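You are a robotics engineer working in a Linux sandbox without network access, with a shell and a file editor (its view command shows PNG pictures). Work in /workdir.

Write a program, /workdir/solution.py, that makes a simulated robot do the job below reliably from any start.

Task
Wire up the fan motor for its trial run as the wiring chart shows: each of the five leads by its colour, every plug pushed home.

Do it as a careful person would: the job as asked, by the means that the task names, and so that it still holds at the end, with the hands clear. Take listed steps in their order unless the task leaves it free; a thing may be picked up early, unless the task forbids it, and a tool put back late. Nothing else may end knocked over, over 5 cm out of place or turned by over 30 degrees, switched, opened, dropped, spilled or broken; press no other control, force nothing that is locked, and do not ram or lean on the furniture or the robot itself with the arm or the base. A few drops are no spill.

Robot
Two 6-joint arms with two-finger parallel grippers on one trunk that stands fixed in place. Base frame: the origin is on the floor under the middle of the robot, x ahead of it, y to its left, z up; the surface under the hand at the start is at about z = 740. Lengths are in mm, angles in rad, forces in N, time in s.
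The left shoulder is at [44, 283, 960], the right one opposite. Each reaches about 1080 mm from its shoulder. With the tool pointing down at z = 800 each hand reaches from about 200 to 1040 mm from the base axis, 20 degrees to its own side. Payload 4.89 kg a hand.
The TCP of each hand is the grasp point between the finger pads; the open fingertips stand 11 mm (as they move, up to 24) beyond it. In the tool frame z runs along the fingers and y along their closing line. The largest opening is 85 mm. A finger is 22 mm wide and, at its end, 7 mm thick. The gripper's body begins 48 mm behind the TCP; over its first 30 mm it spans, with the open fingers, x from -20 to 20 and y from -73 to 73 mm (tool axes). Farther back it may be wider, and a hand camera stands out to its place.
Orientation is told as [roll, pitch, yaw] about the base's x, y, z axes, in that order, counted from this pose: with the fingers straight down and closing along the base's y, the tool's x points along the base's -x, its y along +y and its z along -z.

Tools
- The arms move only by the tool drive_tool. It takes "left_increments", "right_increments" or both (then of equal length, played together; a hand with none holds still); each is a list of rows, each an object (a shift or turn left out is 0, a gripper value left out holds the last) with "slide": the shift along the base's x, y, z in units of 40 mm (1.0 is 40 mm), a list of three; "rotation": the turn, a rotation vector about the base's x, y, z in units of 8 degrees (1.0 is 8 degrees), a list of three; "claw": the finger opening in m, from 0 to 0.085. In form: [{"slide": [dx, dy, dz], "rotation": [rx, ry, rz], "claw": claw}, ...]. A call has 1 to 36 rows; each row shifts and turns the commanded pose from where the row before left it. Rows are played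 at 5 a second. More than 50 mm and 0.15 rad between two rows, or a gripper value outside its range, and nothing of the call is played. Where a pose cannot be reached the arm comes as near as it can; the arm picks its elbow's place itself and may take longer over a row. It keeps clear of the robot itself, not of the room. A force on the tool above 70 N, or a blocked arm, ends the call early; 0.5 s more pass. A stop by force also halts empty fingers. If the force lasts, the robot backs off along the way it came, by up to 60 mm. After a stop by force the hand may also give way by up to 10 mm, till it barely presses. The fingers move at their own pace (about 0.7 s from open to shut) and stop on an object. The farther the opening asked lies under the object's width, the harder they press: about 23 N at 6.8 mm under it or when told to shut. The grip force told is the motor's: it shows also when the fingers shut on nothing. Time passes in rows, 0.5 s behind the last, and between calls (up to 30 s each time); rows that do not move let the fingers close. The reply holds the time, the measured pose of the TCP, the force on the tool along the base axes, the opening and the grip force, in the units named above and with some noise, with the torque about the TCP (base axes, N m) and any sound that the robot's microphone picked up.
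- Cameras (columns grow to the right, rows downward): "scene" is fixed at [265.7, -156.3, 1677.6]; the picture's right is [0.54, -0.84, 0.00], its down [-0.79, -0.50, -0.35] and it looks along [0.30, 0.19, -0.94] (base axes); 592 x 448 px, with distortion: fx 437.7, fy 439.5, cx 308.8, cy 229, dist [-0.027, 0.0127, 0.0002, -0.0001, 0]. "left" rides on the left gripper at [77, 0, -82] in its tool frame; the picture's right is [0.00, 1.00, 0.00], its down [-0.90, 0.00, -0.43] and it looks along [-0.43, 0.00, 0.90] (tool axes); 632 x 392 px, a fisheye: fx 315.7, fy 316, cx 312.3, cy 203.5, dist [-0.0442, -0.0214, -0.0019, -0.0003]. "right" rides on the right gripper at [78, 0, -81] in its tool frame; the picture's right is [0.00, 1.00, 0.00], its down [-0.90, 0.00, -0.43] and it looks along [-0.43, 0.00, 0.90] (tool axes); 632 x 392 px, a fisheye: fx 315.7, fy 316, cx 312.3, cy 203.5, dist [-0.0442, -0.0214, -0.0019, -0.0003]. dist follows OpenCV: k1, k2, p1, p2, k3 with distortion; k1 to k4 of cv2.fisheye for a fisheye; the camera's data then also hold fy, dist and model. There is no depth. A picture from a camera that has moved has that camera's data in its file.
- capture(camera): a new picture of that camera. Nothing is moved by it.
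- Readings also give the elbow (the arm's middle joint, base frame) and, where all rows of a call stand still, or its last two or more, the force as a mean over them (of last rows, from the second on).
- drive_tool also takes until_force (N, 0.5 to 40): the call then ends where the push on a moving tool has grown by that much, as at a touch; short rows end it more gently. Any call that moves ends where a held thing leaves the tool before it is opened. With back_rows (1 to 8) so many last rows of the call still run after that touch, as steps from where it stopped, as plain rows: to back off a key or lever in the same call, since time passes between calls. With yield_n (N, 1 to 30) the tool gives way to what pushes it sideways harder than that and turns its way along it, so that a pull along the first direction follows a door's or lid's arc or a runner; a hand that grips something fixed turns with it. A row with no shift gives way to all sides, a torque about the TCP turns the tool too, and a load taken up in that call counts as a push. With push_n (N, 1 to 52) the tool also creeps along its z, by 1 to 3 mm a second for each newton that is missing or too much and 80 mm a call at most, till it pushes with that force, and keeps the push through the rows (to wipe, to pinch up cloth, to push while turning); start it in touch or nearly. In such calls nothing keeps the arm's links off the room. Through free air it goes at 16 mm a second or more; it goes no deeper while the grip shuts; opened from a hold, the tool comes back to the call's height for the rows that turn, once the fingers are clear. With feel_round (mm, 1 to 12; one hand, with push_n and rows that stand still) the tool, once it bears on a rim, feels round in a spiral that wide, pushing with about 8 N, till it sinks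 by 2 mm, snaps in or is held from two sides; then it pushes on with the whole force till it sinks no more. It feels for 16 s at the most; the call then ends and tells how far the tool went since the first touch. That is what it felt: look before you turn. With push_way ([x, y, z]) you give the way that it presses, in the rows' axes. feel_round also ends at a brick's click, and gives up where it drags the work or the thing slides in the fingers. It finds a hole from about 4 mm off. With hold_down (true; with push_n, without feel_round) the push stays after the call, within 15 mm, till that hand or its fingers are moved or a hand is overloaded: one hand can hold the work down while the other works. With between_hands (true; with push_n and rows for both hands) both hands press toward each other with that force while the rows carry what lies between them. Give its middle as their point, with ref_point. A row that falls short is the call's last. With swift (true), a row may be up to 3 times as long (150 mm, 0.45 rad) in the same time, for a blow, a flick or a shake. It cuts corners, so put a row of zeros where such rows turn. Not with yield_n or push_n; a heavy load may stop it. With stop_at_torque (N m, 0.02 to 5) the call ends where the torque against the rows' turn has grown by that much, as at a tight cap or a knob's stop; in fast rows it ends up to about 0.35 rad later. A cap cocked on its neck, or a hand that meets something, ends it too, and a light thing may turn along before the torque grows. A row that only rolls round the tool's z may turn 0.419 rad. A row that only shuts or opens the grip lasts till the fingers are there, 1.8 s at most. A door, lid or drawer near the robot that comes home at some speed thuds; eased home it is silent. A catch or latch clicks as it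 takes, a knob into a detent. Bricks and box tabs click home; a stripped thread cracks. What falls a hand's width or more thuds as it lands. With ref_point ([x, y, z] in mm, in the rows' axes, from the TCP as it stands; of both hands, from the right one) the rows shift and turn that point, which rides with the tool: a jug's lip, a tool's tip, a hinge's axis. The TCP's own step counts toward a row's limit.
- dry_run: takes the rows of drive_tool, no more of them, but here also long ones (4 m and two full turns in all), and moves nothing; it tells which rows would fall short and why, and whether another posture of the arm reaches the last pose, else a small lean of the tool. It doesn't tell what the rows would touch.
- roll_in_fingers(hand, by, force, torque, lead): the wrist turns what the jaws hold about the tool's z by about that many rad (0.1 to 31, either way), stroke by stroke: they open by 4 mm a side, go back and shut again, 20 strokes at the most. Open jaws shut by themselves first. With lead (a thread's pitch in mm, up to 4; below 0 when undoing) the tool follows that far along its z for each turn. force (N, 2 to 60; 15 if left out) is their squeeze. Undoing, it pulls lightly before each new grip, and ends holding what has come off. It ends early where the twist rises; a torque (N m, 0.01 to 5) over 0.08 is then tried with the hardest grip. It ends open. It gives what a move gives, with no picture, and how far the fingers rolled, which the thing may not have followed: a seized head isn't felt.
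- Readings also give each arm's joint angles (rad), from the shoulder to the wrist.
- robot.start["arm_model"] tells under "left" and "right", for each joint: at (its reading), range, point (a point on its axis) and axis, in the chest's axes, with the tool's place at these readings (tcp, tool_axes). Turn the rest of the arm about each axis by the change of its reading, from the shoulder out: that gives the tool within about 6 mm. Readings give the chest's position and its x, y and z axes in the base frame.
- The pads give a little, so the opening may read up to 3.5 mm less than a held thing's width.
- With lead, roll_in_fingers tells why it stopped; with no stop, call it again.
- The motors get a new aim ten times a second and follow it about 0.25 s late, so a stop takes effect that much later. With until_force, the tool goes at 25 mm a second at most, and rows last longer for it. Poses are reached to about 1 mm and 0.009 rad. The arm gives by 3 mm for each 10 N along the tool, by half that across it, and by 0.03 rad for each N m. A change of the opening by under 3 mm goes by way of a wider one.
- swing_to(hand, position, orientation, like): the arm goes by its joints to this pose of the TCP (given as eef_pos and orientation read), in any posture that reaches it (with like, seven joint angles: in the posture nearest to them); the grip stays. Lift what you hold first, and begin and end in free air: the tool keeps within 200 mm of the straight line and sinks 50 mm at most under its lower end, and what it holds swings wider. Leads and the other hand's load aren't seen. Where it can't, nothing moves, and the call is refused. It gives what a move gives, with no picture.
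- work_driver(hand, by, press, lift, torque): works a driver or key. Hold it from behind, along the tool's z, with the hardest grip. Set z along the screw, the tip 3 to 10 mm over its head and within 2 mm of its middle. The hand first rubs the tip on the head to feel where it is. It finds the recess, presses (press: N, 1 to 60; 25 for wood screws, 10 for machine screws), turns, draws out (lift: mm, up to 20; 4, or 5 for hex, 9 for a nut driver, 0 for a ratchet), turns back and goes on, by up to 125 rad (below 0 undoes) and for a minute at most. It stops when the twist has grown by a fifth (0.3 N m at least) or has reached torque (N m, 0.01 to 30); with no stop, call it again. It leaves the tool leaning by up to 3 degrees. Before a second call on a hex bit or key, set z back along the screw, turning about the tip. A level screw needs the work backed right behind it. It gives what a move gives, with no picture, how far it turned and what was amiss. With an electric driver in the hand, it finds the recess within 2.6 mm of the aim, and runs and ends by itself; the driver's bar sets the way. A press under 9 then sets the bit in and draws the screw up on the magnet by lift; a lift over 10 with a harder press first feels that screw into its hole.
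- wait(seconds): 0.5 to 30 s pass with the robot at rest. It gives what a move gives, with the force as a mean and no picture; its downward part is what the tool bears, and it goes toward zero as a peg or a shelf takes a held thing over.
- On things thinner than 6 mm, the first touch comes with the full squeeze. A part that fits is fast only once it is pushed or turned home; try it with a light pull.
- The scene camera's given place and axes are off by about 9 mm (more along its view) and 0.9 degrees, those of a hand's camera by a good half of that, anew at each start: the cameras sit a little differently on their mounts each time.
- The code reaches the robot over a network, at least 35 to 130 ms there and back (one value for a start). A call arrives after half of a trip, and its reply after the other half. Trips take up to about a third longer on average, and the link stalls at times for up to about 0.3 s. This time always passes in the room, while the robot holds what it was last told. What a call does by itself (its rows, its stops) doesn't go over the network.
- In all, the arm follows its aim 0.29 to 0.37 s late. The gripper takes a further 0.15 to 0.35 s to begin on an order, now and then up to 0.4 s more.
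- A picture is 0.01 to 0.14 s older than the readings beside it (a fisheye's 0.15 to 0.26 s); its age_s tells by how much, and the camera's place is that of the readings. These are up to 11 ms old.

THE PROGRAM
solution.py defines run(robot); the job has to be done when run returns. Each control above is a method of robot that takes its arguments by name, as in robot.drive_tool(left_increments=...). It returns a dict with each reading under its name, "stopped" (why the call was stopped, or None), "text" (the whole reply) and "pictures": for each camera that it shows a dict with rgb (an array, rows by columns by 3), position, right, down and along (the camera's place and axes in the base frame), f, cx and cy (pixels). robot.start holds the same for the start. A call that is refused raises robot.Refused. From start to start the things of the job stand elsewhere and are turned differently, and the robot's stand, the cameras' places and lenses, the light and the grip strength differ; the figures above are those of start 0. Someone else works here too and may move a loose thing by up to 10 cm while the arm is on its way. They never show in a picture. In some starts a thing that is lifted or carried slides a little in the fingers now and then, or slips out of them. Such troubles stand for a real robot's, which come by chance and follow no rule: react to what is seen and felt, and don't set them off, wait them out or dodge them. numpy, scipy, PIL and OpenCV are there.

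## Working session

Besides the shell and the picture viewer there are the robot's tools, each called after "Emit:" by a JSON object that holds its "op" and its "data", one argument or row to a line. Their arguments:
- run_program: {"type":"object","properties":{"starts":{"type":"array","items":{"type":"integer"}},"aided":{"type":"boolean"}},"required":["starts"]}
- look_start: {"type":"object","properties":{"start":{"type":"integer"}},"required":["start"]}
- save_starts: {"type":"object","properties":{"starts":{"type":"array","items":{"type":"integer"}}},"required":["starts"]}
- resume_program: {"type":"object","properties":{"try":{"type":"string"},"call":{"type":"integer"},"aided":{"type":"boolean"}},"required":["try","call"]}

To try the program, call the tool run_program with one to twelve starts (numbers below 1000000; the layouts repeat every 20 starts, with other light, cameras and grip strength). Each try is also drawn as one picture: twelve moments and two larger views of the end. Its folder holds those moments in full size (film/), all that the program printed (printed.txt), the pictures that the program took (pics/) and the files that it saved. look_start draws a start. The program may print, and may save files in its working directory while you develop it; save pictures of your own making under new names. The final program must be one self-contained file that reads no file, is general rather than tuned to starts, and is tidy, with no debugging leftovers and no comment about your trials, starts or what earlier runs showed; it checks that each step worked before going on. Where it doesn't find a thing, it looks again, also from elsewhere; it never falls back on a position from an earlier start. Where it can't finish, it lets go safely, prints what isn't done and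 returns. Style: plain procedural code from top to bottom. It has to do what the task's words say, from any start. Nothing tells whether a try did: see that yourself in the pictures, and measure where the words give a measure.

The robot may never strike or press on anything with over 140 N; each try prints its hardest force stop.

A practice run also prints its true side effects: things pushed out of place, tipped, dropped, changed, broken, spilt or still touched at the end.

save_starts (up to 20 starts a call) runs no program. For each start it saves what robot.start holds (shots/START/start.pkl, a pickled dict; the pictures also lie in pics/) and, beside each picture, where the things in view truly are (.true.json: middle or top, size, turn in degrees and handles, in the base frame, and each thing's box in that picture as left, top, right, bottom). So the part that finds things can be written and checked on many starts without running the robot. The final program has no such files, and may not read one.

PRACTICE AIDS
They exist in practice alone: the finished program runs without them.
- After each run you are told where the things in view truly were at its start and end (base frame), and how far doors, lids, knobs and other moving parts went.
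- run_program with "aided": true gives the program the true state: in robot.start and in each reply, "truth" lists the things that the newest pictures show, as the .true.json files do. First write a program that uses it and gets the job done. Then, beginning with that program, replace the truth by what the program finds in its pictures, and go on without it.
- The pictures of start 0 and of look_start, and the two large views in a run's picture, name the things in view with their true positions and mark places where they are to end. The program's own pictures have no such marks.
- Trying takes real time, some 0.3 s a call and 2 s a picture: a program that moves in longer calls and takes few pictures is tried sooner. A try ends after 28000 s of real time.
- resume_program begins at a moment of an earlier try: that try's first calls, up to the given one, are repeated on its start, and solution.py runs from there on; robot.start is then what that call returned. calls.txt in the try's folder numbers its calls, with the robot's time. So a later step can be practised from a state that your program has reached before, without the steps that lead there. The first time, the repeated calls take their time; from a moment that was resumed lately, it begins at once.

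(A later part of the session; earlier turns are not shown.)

View /workdir/runs/022_start6706/film.png

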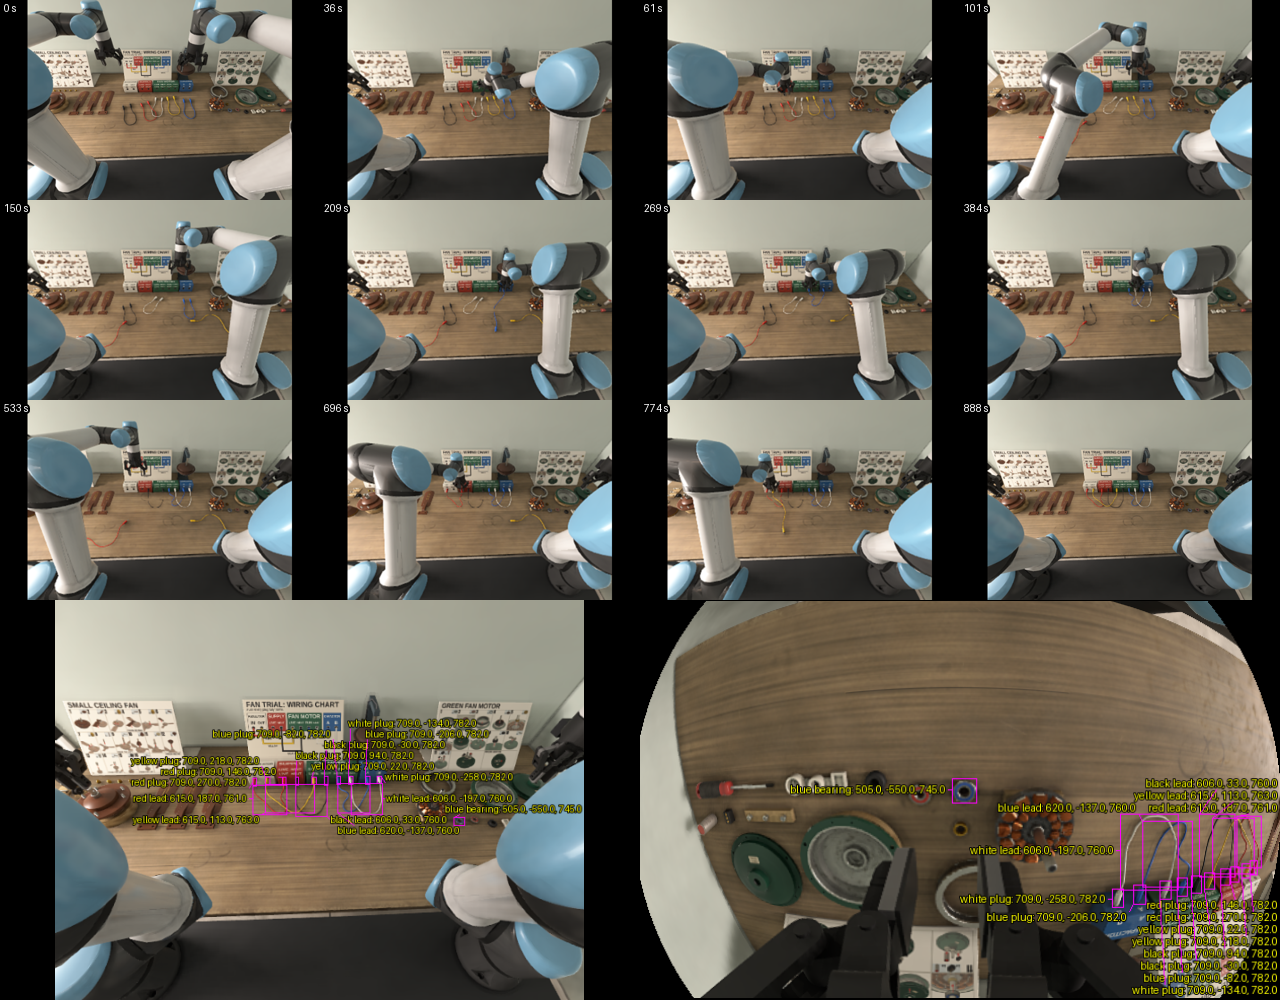

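```bash
cd /workdir; cp solution.py solution_final_022.py; ls runs/022_start6706 runs/022_start6706/film; ls runs/022_start6706/pics | head -8; grep -i -E "thud|heard: [^s]" runs/022_*/calls.txt | cut -c1-220 | head; head -c 600 runs/022_start6706/calls.txt
```

```text
runs/022_start6706:
calls.txt
film
film.png
pics
printed.txt
solution.py

runs/022_start6706/film:
00_0s.png
01_36s.png
02_61s.png
03_101s.png
04_150s.png
05_209s.png
06_269s.png
07_384s.png
08_533s.png
09_696s.png
10_774s.png
11_888s.png
000_left.json
000_left.png
000_right.json
000_right.png
000_scene.json
000_scene.png
006_left.json
006_left.png
1 3.2 s drive_tool
2 5.3 s drive_tool
3 6.4 s drive_tool
4 7.3 s drive_tool
5 7.4 s capture
6 10.8 s drive_tool
7 11.7 s drive_tool
8 11.8 s capture
9 14.8 s drive_tool
10 15.7 s drive_tool
11 15.8 s capture
12 18.1 s drive_tool
13 19.0 s drive_tool
14 19.1 s capture
15 23.2 s drive_tool
16 26.5 s drive_tool
17 27.4 s drive_tool
18 27.5 s capture
19 31.2 s drive_tool
20 32.1 s drive_tool
21 32.2 s capture
22 35.3 s drive_tool
23 36.2 s drive_tool
24 36.3 s capture
25 38.6 s drive_tool
26 39.6 s drive_tool
27 39.6 s capture
28 41.8 s drive_tool
29 42.7 s drive_tool
30 42.8 s capture
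31 46.4 s d
```

Emit:
{"op": "run_program", "data": {
  "starts": [20112,31213,42314,53415,64516,75617,86718,97819]
}}

```text
start 20112: the program ran to its end; ended at 729 s after 436 calls; force stops 0; side effects: none; picture: runs/023_start20112/film.png
truly, at the start (base frame, mm): red lead middle [526.0, 153.0, 743.0]; red plug middle [634.0, 126.0, 747.0], turned -115.0 degrees; red plug middle [606.0, 78.0, 746.0], turned -118.0 degrees; yellow lead middle [565.0, -178.0, 743.0]; yellow plug middle [672.0, -147.0, 746.0], turned -89.0 degrees; yellow plug middle [673.0, -203.0, 746.0], turned -89.0 degrees; black lead middle [562.0, 186.0, 744.0]; black plug middle [638.0, 263.0, 746.0], turned -62.0 degrees; black plug middle [671.0, 217.0, 746.0], turned -60.0 degrees; blue lead middle [521.0, -289.0, 743.0]; blue plug middle [622.0, -243.0, 746.0], turned -80.0 degrees; blue plug middle [631.0, -299.0, 746.0], turned -80.0 degrees; white lead middle [505.0, -97.0, 743.0]; white plug middle [594.0, -31.0, 746.0], turned -68.0 degrees; white plug middle [615.0, -83.0, 746.0], turned -68.0 degrees; wound stator middle [550.0, -495.0, 811.0], turned -90.0 degrees
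truly, at the end (base frame, mm): red lead middle [631.0, 142.0, 760.0]; red plug middle [709.0, 96.0, 782.0], turned -90.0 degrees; red plug middle [709.0, 220.0, 782.0], turned -90.0 degrees; yellow lead middle [614.0, 73.0, 760.0]; yellow plug middle [709.0, 168.0, 782.0], turned -90.0 degrees; yellow plug middle [709.0, -28.0, 782.0], turned -90.0 degrees; black lead middle [607.0, -20.0, 760.0]; black plug middle [709.0, 44.0, 782.0], turned -90.0 degrees; black plug middle [709.0, -80.0, 782.0], turned -90.0 degrees; blue lead middle [616.0, -191.0, 761.0]; blue plug middle [709.0, -256.0, 782.0], turned -90.0 degrees; blue plug middle [709.0, -132.0, 782.0], turned -90.0 degrees; white lead middle [606.0, -247.0, 760.0]; white plug middle [709.0, -184.0, 782.0], turned -90.0 degrees; white plug middle [709.0, -308.0, 782.0], turned -90.0 degrees; wound stator middle [550.0, -495.0, 811.0], turned -90.0 degrees
All five leads are plugged home as the chart shows.

start 31213: the program ran to its end; ended at 795 s after 481 calls; force stops 0; side effects: none; picture: runs/023_start31213/film.png
truly, at the start (base frame, mm): red lead middle [462.0, 70.0, 744.0]; red plug middle [548.0, 139.0, 746.0], turned -64.0 degrees; red plug middle [571.0, 88.0, 747.0], turned -69.0 degrees; yellow lead middle [481.0, -73.0, 743.0]; yellow plug middle [590.0, -54.0, 746.0], turned -95.0 degrees; yellow plug middle [585.0, -110.0, 746.0], turned -95.0 degrees; black lead middle [566.0, 308.0, 743.0]; black plug middle [677.0, 311.0, 746.0], turned -103.0 degrees; black plug middle [664.0, 256.0, 746.0], turned -103.0 degrees; blue lead middle [513.0, -301.0, 743.0]; blue plug middle [590.0, -222.0, 746.0], turned -59.0 degrees; blue plug middle [619.0, -270.0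, 746.0], turned -59.0 degrees; white lead middle [512.0, 18.0, 743.0]; white plug middle [618.0, 40.0, 746.0], turned -98.0 degrees; white plug middle [621.0, -19.0, 746.0], turned -93.0 degrees; wound stator middle [550.0, -445.0, 811.0], turned -90.0 degrees
truly, at the end (base frame, mm): red lead middle [607.0, 212.0, 759.0]; red plug middle [709.0, 270.0, 782.0], turned -90.0 degrees; red plug middle [709.0, 146.0, 782.0], turned -90.0 degrees; yellow lead middle [613.0, 122.0, 762.0]; yellow plug middle [709.0, 218.0, 782.0], turned -90.0 degrees; yellow plug middle [709.0, 22.0, 782.0], turned -90.0 degrees; black lead middle [606.0, 34.0, 760.0]; black plug middle [709.0, 94.0, 782.0], turned -90.0 degrees; black plug middle [709.0, -30.0, 782.0], turned -90.0 degrees; blue lead middle [607.0, -145.0, 759.0]; blue plug middle [709.0, -82.0, 782.0], turned -90.0 degrees; blue plug middle [709.0, -206.0, 782.0], turned -90.0 degrees; white lead middle [622.0, -181.0, 761.0]; white plug middle [709.0, -258.0, 782.0], turned -90.0 degrees; white plug middle [709.0, -134.0, 782.0], turned -90.0 degrees; blue bearing middle [505.0, -550.0, 745.0], turned -90.0 degrees
All five leads are plugged home as the chart shows.

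start 42314: the program ran to its end; ended at 855 s after 511 calls; force stops 0; side effects: none; picture: runs/023_start42314/film.png
truly, at the start (base frame, mm): red lead middle [613.0, 175.0, 743.0]; red plug middle [721.0, 198.0, 746.0], turned -93.0 degrees; red plug middle [719.0, 142.0, 746.0], turned -93.0 degrees; yellow lead middle [600.0, -30.0, 743.0]; yellow plug middle [709.0, -14.0, 746.0], turned -96.0 degrees; yellow plug middle [703.0, -69.0, 746.0], turned -96.0 degrees; black lead middle [652.0, 263.0, 743.0]; black plug middle [759.0, 291.0, 746.0], turned -90.0 degrees; black plug middle [759.0, 235.0, 746.0], turned -90.0 degrees; blue lead middle [565.0, -193.0, 743.0]; blue plug middle [667.0, -148.0, 746.0], turned -81.0 degrees; blue plug middle [676.0, -204.0, 746.0], turned -81.0 degrees; white lead middle [610.0, 82.0, 743.0]; white plug middle [720.0, 91.0, 746.0], turned -100.0 degrees; white plug middle [711.0, 36.0, 746.0], turned -100.0 degrees; wound stator middle [650.0, -395.0, 811.0], turned -90.0 degrees
truly, at the end (base frame, mm): red lead middle [710.0, 243.0, 761.0]; red plug middle [809.0, 196.0, 782.0], turned -90.0 degrees; red plug middle [809.0, 320.0, 782.0], turned -90.0 degrees; yellow lead middle [713.0, 170.0, 762.0]; yellow plug middle [809.0, 268.0, 782.0], turned -90.0 degrees; yellow plug middle [809.0, 72.0, 782.0], turned -90.0 degrees; black lead middle [706.0, 80.0, 760.0]; black plug middle [809.0, 144.0, 782.0], turned -90.0 degrees; black plug middle [809.0, 20.0, 782.0], turned -90.0 degrees; blue lead middle [721.0, -87.0, 761.0]; blue plug middle [809.0, -156.0, 782.0], turned -90.0 degrees; blue plug middle [809.0, -32.0, 782.0], turned -90.0 degrees; white lead middle [706.0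, -145.0, 759.0]; white plug middle [809.0, -84.0, 782.0], turned -90.0 degrees; white plug middle [809.0, -208.0, 782.0], turned -90.0 degrees; red bearing middle [610.0, -565.0, 745.0], turned -90.0 degrees
All five leads are plugged home as the chart shows.

start 53415: the program ran to its end; ended at 849 s after 515 calls; force stops 0; side effects: none; picture: runs/023_start53415/film.png
truly, at the start (base frame, mm): red lead middle [599.0, -27.0, 744.0]; red plug middle [672.0, 58.0, 746.0], turned -57.0 degrees; red plug middle [708.0, 2.0, 747.0], turned -60.0 degrees; yellow lead middle [603.0, -151.0, 743.0]; yellow plug middle [713.0, -167.0, 746.0], turned -113.0 degrees; yellow plug middle [691.0, -219.0, 746.0], turned -113.0 degrees; black lead middle [527.0, 149.0, 743.0]; black plug middle [626.0, 200.0, 746.0], turned -77.0 degrees; black plug middle [638.0, 145.0, 746.0], turned -77.0 degrees; blue lead middle [607.0, -261.0, 743.0]; blue plug middle [718.0, -271.0, 746.0], turned -110.0 degrees; blue plug middle [699.0, -324.0, 746.0], turned -110.0 degrees; white lead middle [598.0, -42.0, 744.0]; white plug middle [709.0, -48.0, 747.0], turned -108.0 degrees; white plug middle [691.0, -106.0, 746.0], turned -110.0 degrees; wound stator middle [600.0, -545.0, 811.0], turned -90.0 degrees
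truly, at the end (base frame, mm): red lead middle [657.0, 113.0, 759.0]; red plug middle [759.0, 170.0, 782.0], turned -89.0 degrees; red plug middle [759.0, 46.0, 782.0], turned -90.0 degrees; yellow lead middle [666.0, 11.0, 763.0]; yellow plug middle [759.0, -78.0, 782.0], turned -90.0 degrees; yellow plug middle [759.0, 118.0, 782.0], turned -90.0 degrees; black lead middle [656.0, -67.0, 760.0]; black plug middle [759.0, -6.0, 782.0], turned -90.0 degrees; black plug middle [759.0, -130.0, 782.0], turned -90.0 degrees; blue lead middle [656.0, -245.0, 760.0]; blue plug middle [759.0, -182.0, 782.0], turned -90.0 degrees; blue plug middle [759.0, -306.0, 782.0], turned -90.0 degrees; white lead middle [656.0, -297.0, 760.0]; white plug middle [759.0, -234.0, 782.0], turned -90.0 degrees; white plug middle [759.0, -358.0, 782.0], turned -90.0 degrees; wound stator middle [600.0, -545.0, 811.0], turned -90.0 degrees
Trouble: something is in the way beside the white plug.
All five leads are plugged home as the chart shows.

start 64516: the program ran to its end; ended at 728 s after 458 calls; force stops 0; side effects: none; picture: runs/023_start64516/film.png
truly, at the start (base frame, mm): red lead middle [555.0, 111.0, 743.0]; red plug middle [643.0, 179.0, 746.0], turned -67.0 degrees; red plug middle [665.0, 128.0, 746.0], turned -67.0 degrees; yellow lead middle [532.0, -67.0, 743.0]; yellow plug middle [639.0, -97.0, 746.0], turned -120.0 degrees; yellow plug middle [611.0, -145.0, 746.0], turned -120.0 degrees; black lead middle [481.0, 232.0, 743.0]; black plug middle [570.0, 298.0, 746.0], turned -68.0 degrees; black plug middle [591.0, 247.0, 746.0], turned -68.0 degrees; blue lead middle [519.0, -304.0, 743.0]; blue plug middle [616.0, -251.0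, 746.0], turned -76.0 degrees; blue plug middle [630.0, -305.0, 746.0], turned -76.0 degrees; white lead middle [517.0, 28.0, 744.0]; white plug middle [626.0, 50.0, 747.0], turned -91.0 degrees; white plug middle [623.0, -6.0, 746.0], turned -94.0 degrees; short fan blade middle [620.0, 431.0, 748.0], turned 0.0 degrees
truly, at the end (base frame, mm): red lead middle [607.0, 209.0, 758.0]; red plug middle [709.0, 270.0, 782.0], turned -90.0 degrees; red plug middle [709.0, 146.0, 782.0], turned -90.0 degrees; yellow lead middle [616.0, 111.0, 763.0]; yellow plug middle [709.0, 22.0, 782.0], turned -90.0 degrees; yellow plug middle [709.0, 218.0, 782.0], turned -90.0 degrees; black lead middle [606.0, 32.0, 760.0]; black plug middle [709.0, 94.0, 782.0], turned -90.0 degrees; black plug middle [709.0, -30.0, 782.0], turned -90.0 degrees; blue lead middle [619.0, -138.0, 760.0]; blue plug middle [709.0, -206.0, 782.0], turned -90.0 degrees; blue plug middle [709.0, -82.0, 782.0], turned -90.0 degrees; white lead middle [606.0, -196.0, 760.0]; white plug middle [709.0, -134.0, 782.0], turned -90.0 degrees; white plug middle [709.0, -258.0, 782.0], turned -90.0 degrees; blue bearing middle [505.0, -550.0, 745.0], turned -90.0 degrees
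All five leads are plugged home as the chart shows.

start 75617: the program ran to its end; ended at 780 s after 466 calls; force stops 0; side effects: none; picture: runs/023_start75617/film.png
truly, at the start (base frame, mm): red lead middle [595.0, 88.0, 743.0]; red plug middle [705.0, 102.0, 746.0], turned -98.0 degrees; red plug middle [697.0, 47.0, 746.0], turned -98.0 degrees; yellow lead middle [569.0, -199.0, 743.0]; yellow plug middle [673.0, -161.0, 746.0], turned -84.0 degrees; yellow plug middle [678.0, -216.0, 746.0], turned -84.0 degrees; black lead middle [478.0, 208.0, 743.0]; black plug middle [589.0, 211.0, 746.0], turned -104.0 degrees; black plug middle [575.0, 156.0, 746.0], turned -104.0 degrees; blue lead middle [569.0, -299.0, 743.0]; blue plug middle [677.0, -276.0, 746.0], turned -92.0 degrees; blue plug middle [675.0, -332.0, 746.0], turned -92.0 degrees; white lead middle [594.0, -84.0, 743.0]; white plug middle [703.0, -61.0, 746.0], turned -93.0 degrees; white plug middle [700.0, -117.0, 746.0], turned -93.0 degrees; short fan blade middle [670.0, 381.0, 748.0], turned 0.0 degrees
truly, at the end (base frame, mm): red lead middle [676.0, 135.0, 760.0]; red plug middle [759.0, 96.0, 782.0], turned -90.0 degrees; red plug middle [759.0, 220.0, 782.0], turned -90.0 degrees; yellow lead middle [663.0, 71.0, 760.0]; yellow plug middle [759.0, 168.0, 782.0], turned -90.0 degrees; yellow plug middle [759.0, -28.0, 782.0], turned -90.0 degrees; black lead middle [656.0, -16.0, 760.0]; black plug middle [759.0, 44.0, 782.0], turned -90.0 degrees; black plug middle [759.0, -80.0, 782.0], turned -90.0 degrees; blue lead middle [668.0, -188.0, 761.0]; blue plug middle [759.0, -256.0, 782.0], turned -90.0 degrees; blue plug middle [759.0, -132.0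, 782.0], turned -90.0 degrees; white lead middle [657.0, -249.0, 760.0]; white plug middle [759.0, -184.0, 782.0], turned -90.0 degrees; white plug middle [759.0, -308.0, 782.0], turned -90.0 degrees; wound stator middle [600.0, -495.0, 811.0], turned -90.0 degrees
All five leads are plugged home as the chart shows.

start 86718: the program ran to its end; ended at 821 s after 481 calls; force stops 0; side effects: none; picture: runs/023_start86718/film.png
truly, at the start (base frame, mm): red lead middle [513.0, 133.0, 744.0]; red plug middle [604.0, 198.0, 746.0], turned -69.0 degrees; red plug middle [622.0, 145.0, 747.0], turned -70.0 degrees; yellow lead middle [550.0, -45.0, 743.0]; yellow plug middle [656.0, -12.0, 746.0], turned -88.0 degrees; yellow plug middle [658.0, -68.0, 746.0], turned -88.0 degrees; black lead middle [546.0, 315.0, 743.0]; black plug middle [657.0, 324.0, 746.0], turned -100.0 degrees; black plug middle [647.0, 269.0, 746.0], turned -100.0 degrees; blue lead middle [570.0, -182.0, 743.0]; blue plug middle [680.0, -188.0, 746.0], turned -108.0 degrees; blue plug middle [663.0, -242.0, 746.0], turned -108.0 degrees; white lead middle [589.0, 86.0, 743.0]; white plug middle [700.0, 92.0, 746.0], turned -102.0 degrees; white plug middle [688.0, 37.0, 746.0], turned -102.0 degrees; wound stator middle [600.0, -395.0, 811.0], turned -90.0 degrees
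truly, at the end (base frame, mm): red lead middle [657.0, 262.0, 759.0]; red plug middle [759.0, 320.0, 782.0], turned -90.0 degrees; red plug middle [759.0, 196.0, 782.0], turned -90.0 degrees; yellow lead middle [663.0, 173.0, 762.0]; yellow plug middle [759.0, 268.0, 782.0], turned -90.0 degrees; yellow plug middle [759.0, 72.0, 782.0], turned -90.0 degrees; black lead middle [656.0, 84.0, 759.0]; black plug middle [759.0, 144.0, 782.0], turned -90.0 degrees; black plug middle [759.0, 20.0, 782.0], turned -90.0 degrees; blue lead middle [656.0, -94.0, 760.0]; blue plug middle [759.0, -32.0, 782.0], turned -90.0 degrees; blue plug middle [759.0, -156.0, 782.0], turned -90.0 degrees; white lead middle [656.0, -146.0, 760.0]; white plug middle [759.0, -84.0, 782.0], turned -90.0 degrees; white plug middle [759.0, -208.0, 782.0], turned -90.0 degrees; red bearing middle [560.0, -565.0, 745.0], turned -90.0 degrees
All five leads are plugged home as the chart shows.

start 97819: the program ran to its end; ended at 793 s after 472 calls; force stops 0; side effects: none; picture: runs/023_start97819/film.png
truly, at the start (base frame, mm): red lead middle [539.0, 113.0, 743.0]; red plug middle [635.0, 169.0, 746.0], turned -75.0 degrees; red plug middle [649.0, 115.0, 746.0], turned -75.0 degrees; yellow lead middle [565.0, -77.0, 743.0]; yellow plug middle [673.0, -51.0, 746.0], turned -91.0 degrees; yellow plug middle [672.0, -107.0, 746.0], turned -91.0 degrees; black lead middle [554.0, 248.0, 743.0]; black plug middle [638.0, 321.0, 746.0], turned -64.0 degrees; black plug middle [663.0, 270.0, 746.0], turned -64.0 degrees; blue lead middle [554.0, -263.0, 743.0]; blue plug middle [665.0, -266.0, 746.0], turned -106.0 degrees; blue plug middle [649.0, -320.0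, 746.0], turned -106.0 degrees; white lead middle [545.0, 11.0, 743.0]; white plug middle [644.0, 62.0, 746.0], turned -77.0 degrees; white plug middle [656.0, 7.0, 746.0], turned -77.0 degrees; wound stator middle [550.0, -445.0, 811.0], turned -90.0 degrees
truly, at the end (base frame, mm): red lead middle [613.0, 185.0, 764.0]; red plug middle [709.0, 146.0, 782.0], turned -90.0 degrees; red plug middle [709.0, 270.0, 782.0], turned -90.0 degrees; yellow lead middle [612.0, 123.0, 766.0]; yellow plug middle [709.0, 218.0, 782.0], turned -90.0 degrees; yellow plug middle [709.0, 22.0, 782.0], turned -90.0 degrees; black lead middle [606.0, 34.0, 760.0]; black plug middle [709.0, 94.0, 782.0], turned -90.0 degrees; black plug middle [709.0, -30.0, 782.0], turned -90.0 degrees; blue lead middle [618.0, -137.0, 760.0]; blue plug middle [709.0, -206.0, 782.0], turned -90.0 degrees; blue plug middle [709.0, -82.0, 782.0], turned -90.0 degrees; white lead middle [606.0, -197.0, 760.0]; white plug middle [709.0, -134.0, 782.0], turned -90.0 degrees; white plug middle [709.0, -258.0, 782.0], turned -90.0 degrees; blue bearing middle [505.0, -550.0, 745.0], turned -90.0 degrees
All five leads are plugged home as the chart shows.
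```

```bash
cd /workdir && python3 - <<'E'
import cv2,glob,numpy as np
out=[]
for r in ('022_start6706','022_start12211','022_start3403','022_start10009'):
    f=sorted(glob.glob(f'runs/{r}/pics/*_left.png'))[1]
    out.append(cv2.resize(cv2.rotate(cv2.imread(f),cv2.ROTATE_180),None,fx=1.25,fy=1.25,interpolation=cv2.INTER_CUBIC))
cv2.imwrite('v/a.png',np.vstack([np.hstack(out[:2]),np.hstack(out[2:])]))
im=cv2.imread('runs/022_start6706/pics/000_scene.png'); print(im.shape)
cv2.imwrite('v/b.png',cv2.resize(cv2.imread('runs/022_start6706/film/11_888s.png')[100:260,190:400],None,fx=5,fy=5,interpolation=cv2.INTER_CUBIC))
E
```

```text
(448, 592, 3)
```

View /workdir/v/b.png

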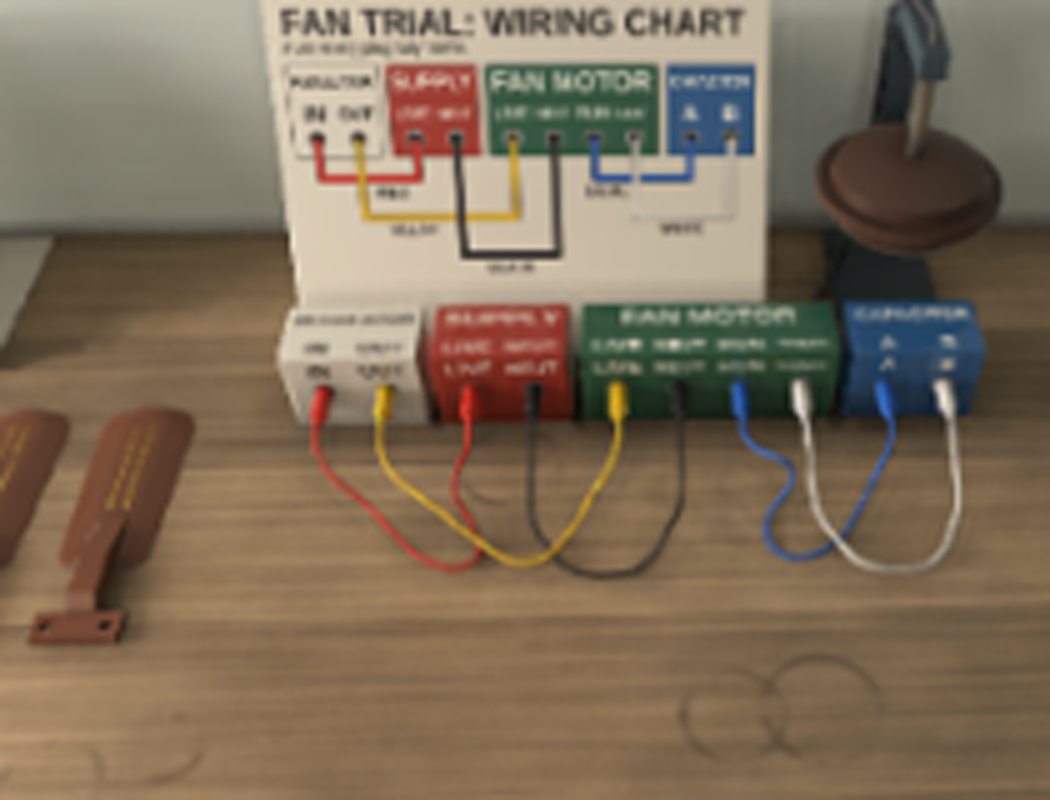

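```bash
cd /workdir && cmp solution.py runs/023_start97819/solution.py && cmp solution.py runs/022_start100/solution.py && echo same && grep -H -v "All five" runs/02[23]_*/printed.txt; grep -c -E "truth|open\(" solution.py
```

```text
same
runs/022_start3403/printed.txt:Trouble: the white plug did not go into motor START.
runs/022_start4504/printed.txt:Trouble: the black plug did not go into supply NEUT.
runs/022_start6706/printed.txt:Trouble: the red plug slipped out of the fingers.
runs/023_start53415/printed.txt:Trouble: something is in the way beside the white plug.
0
```

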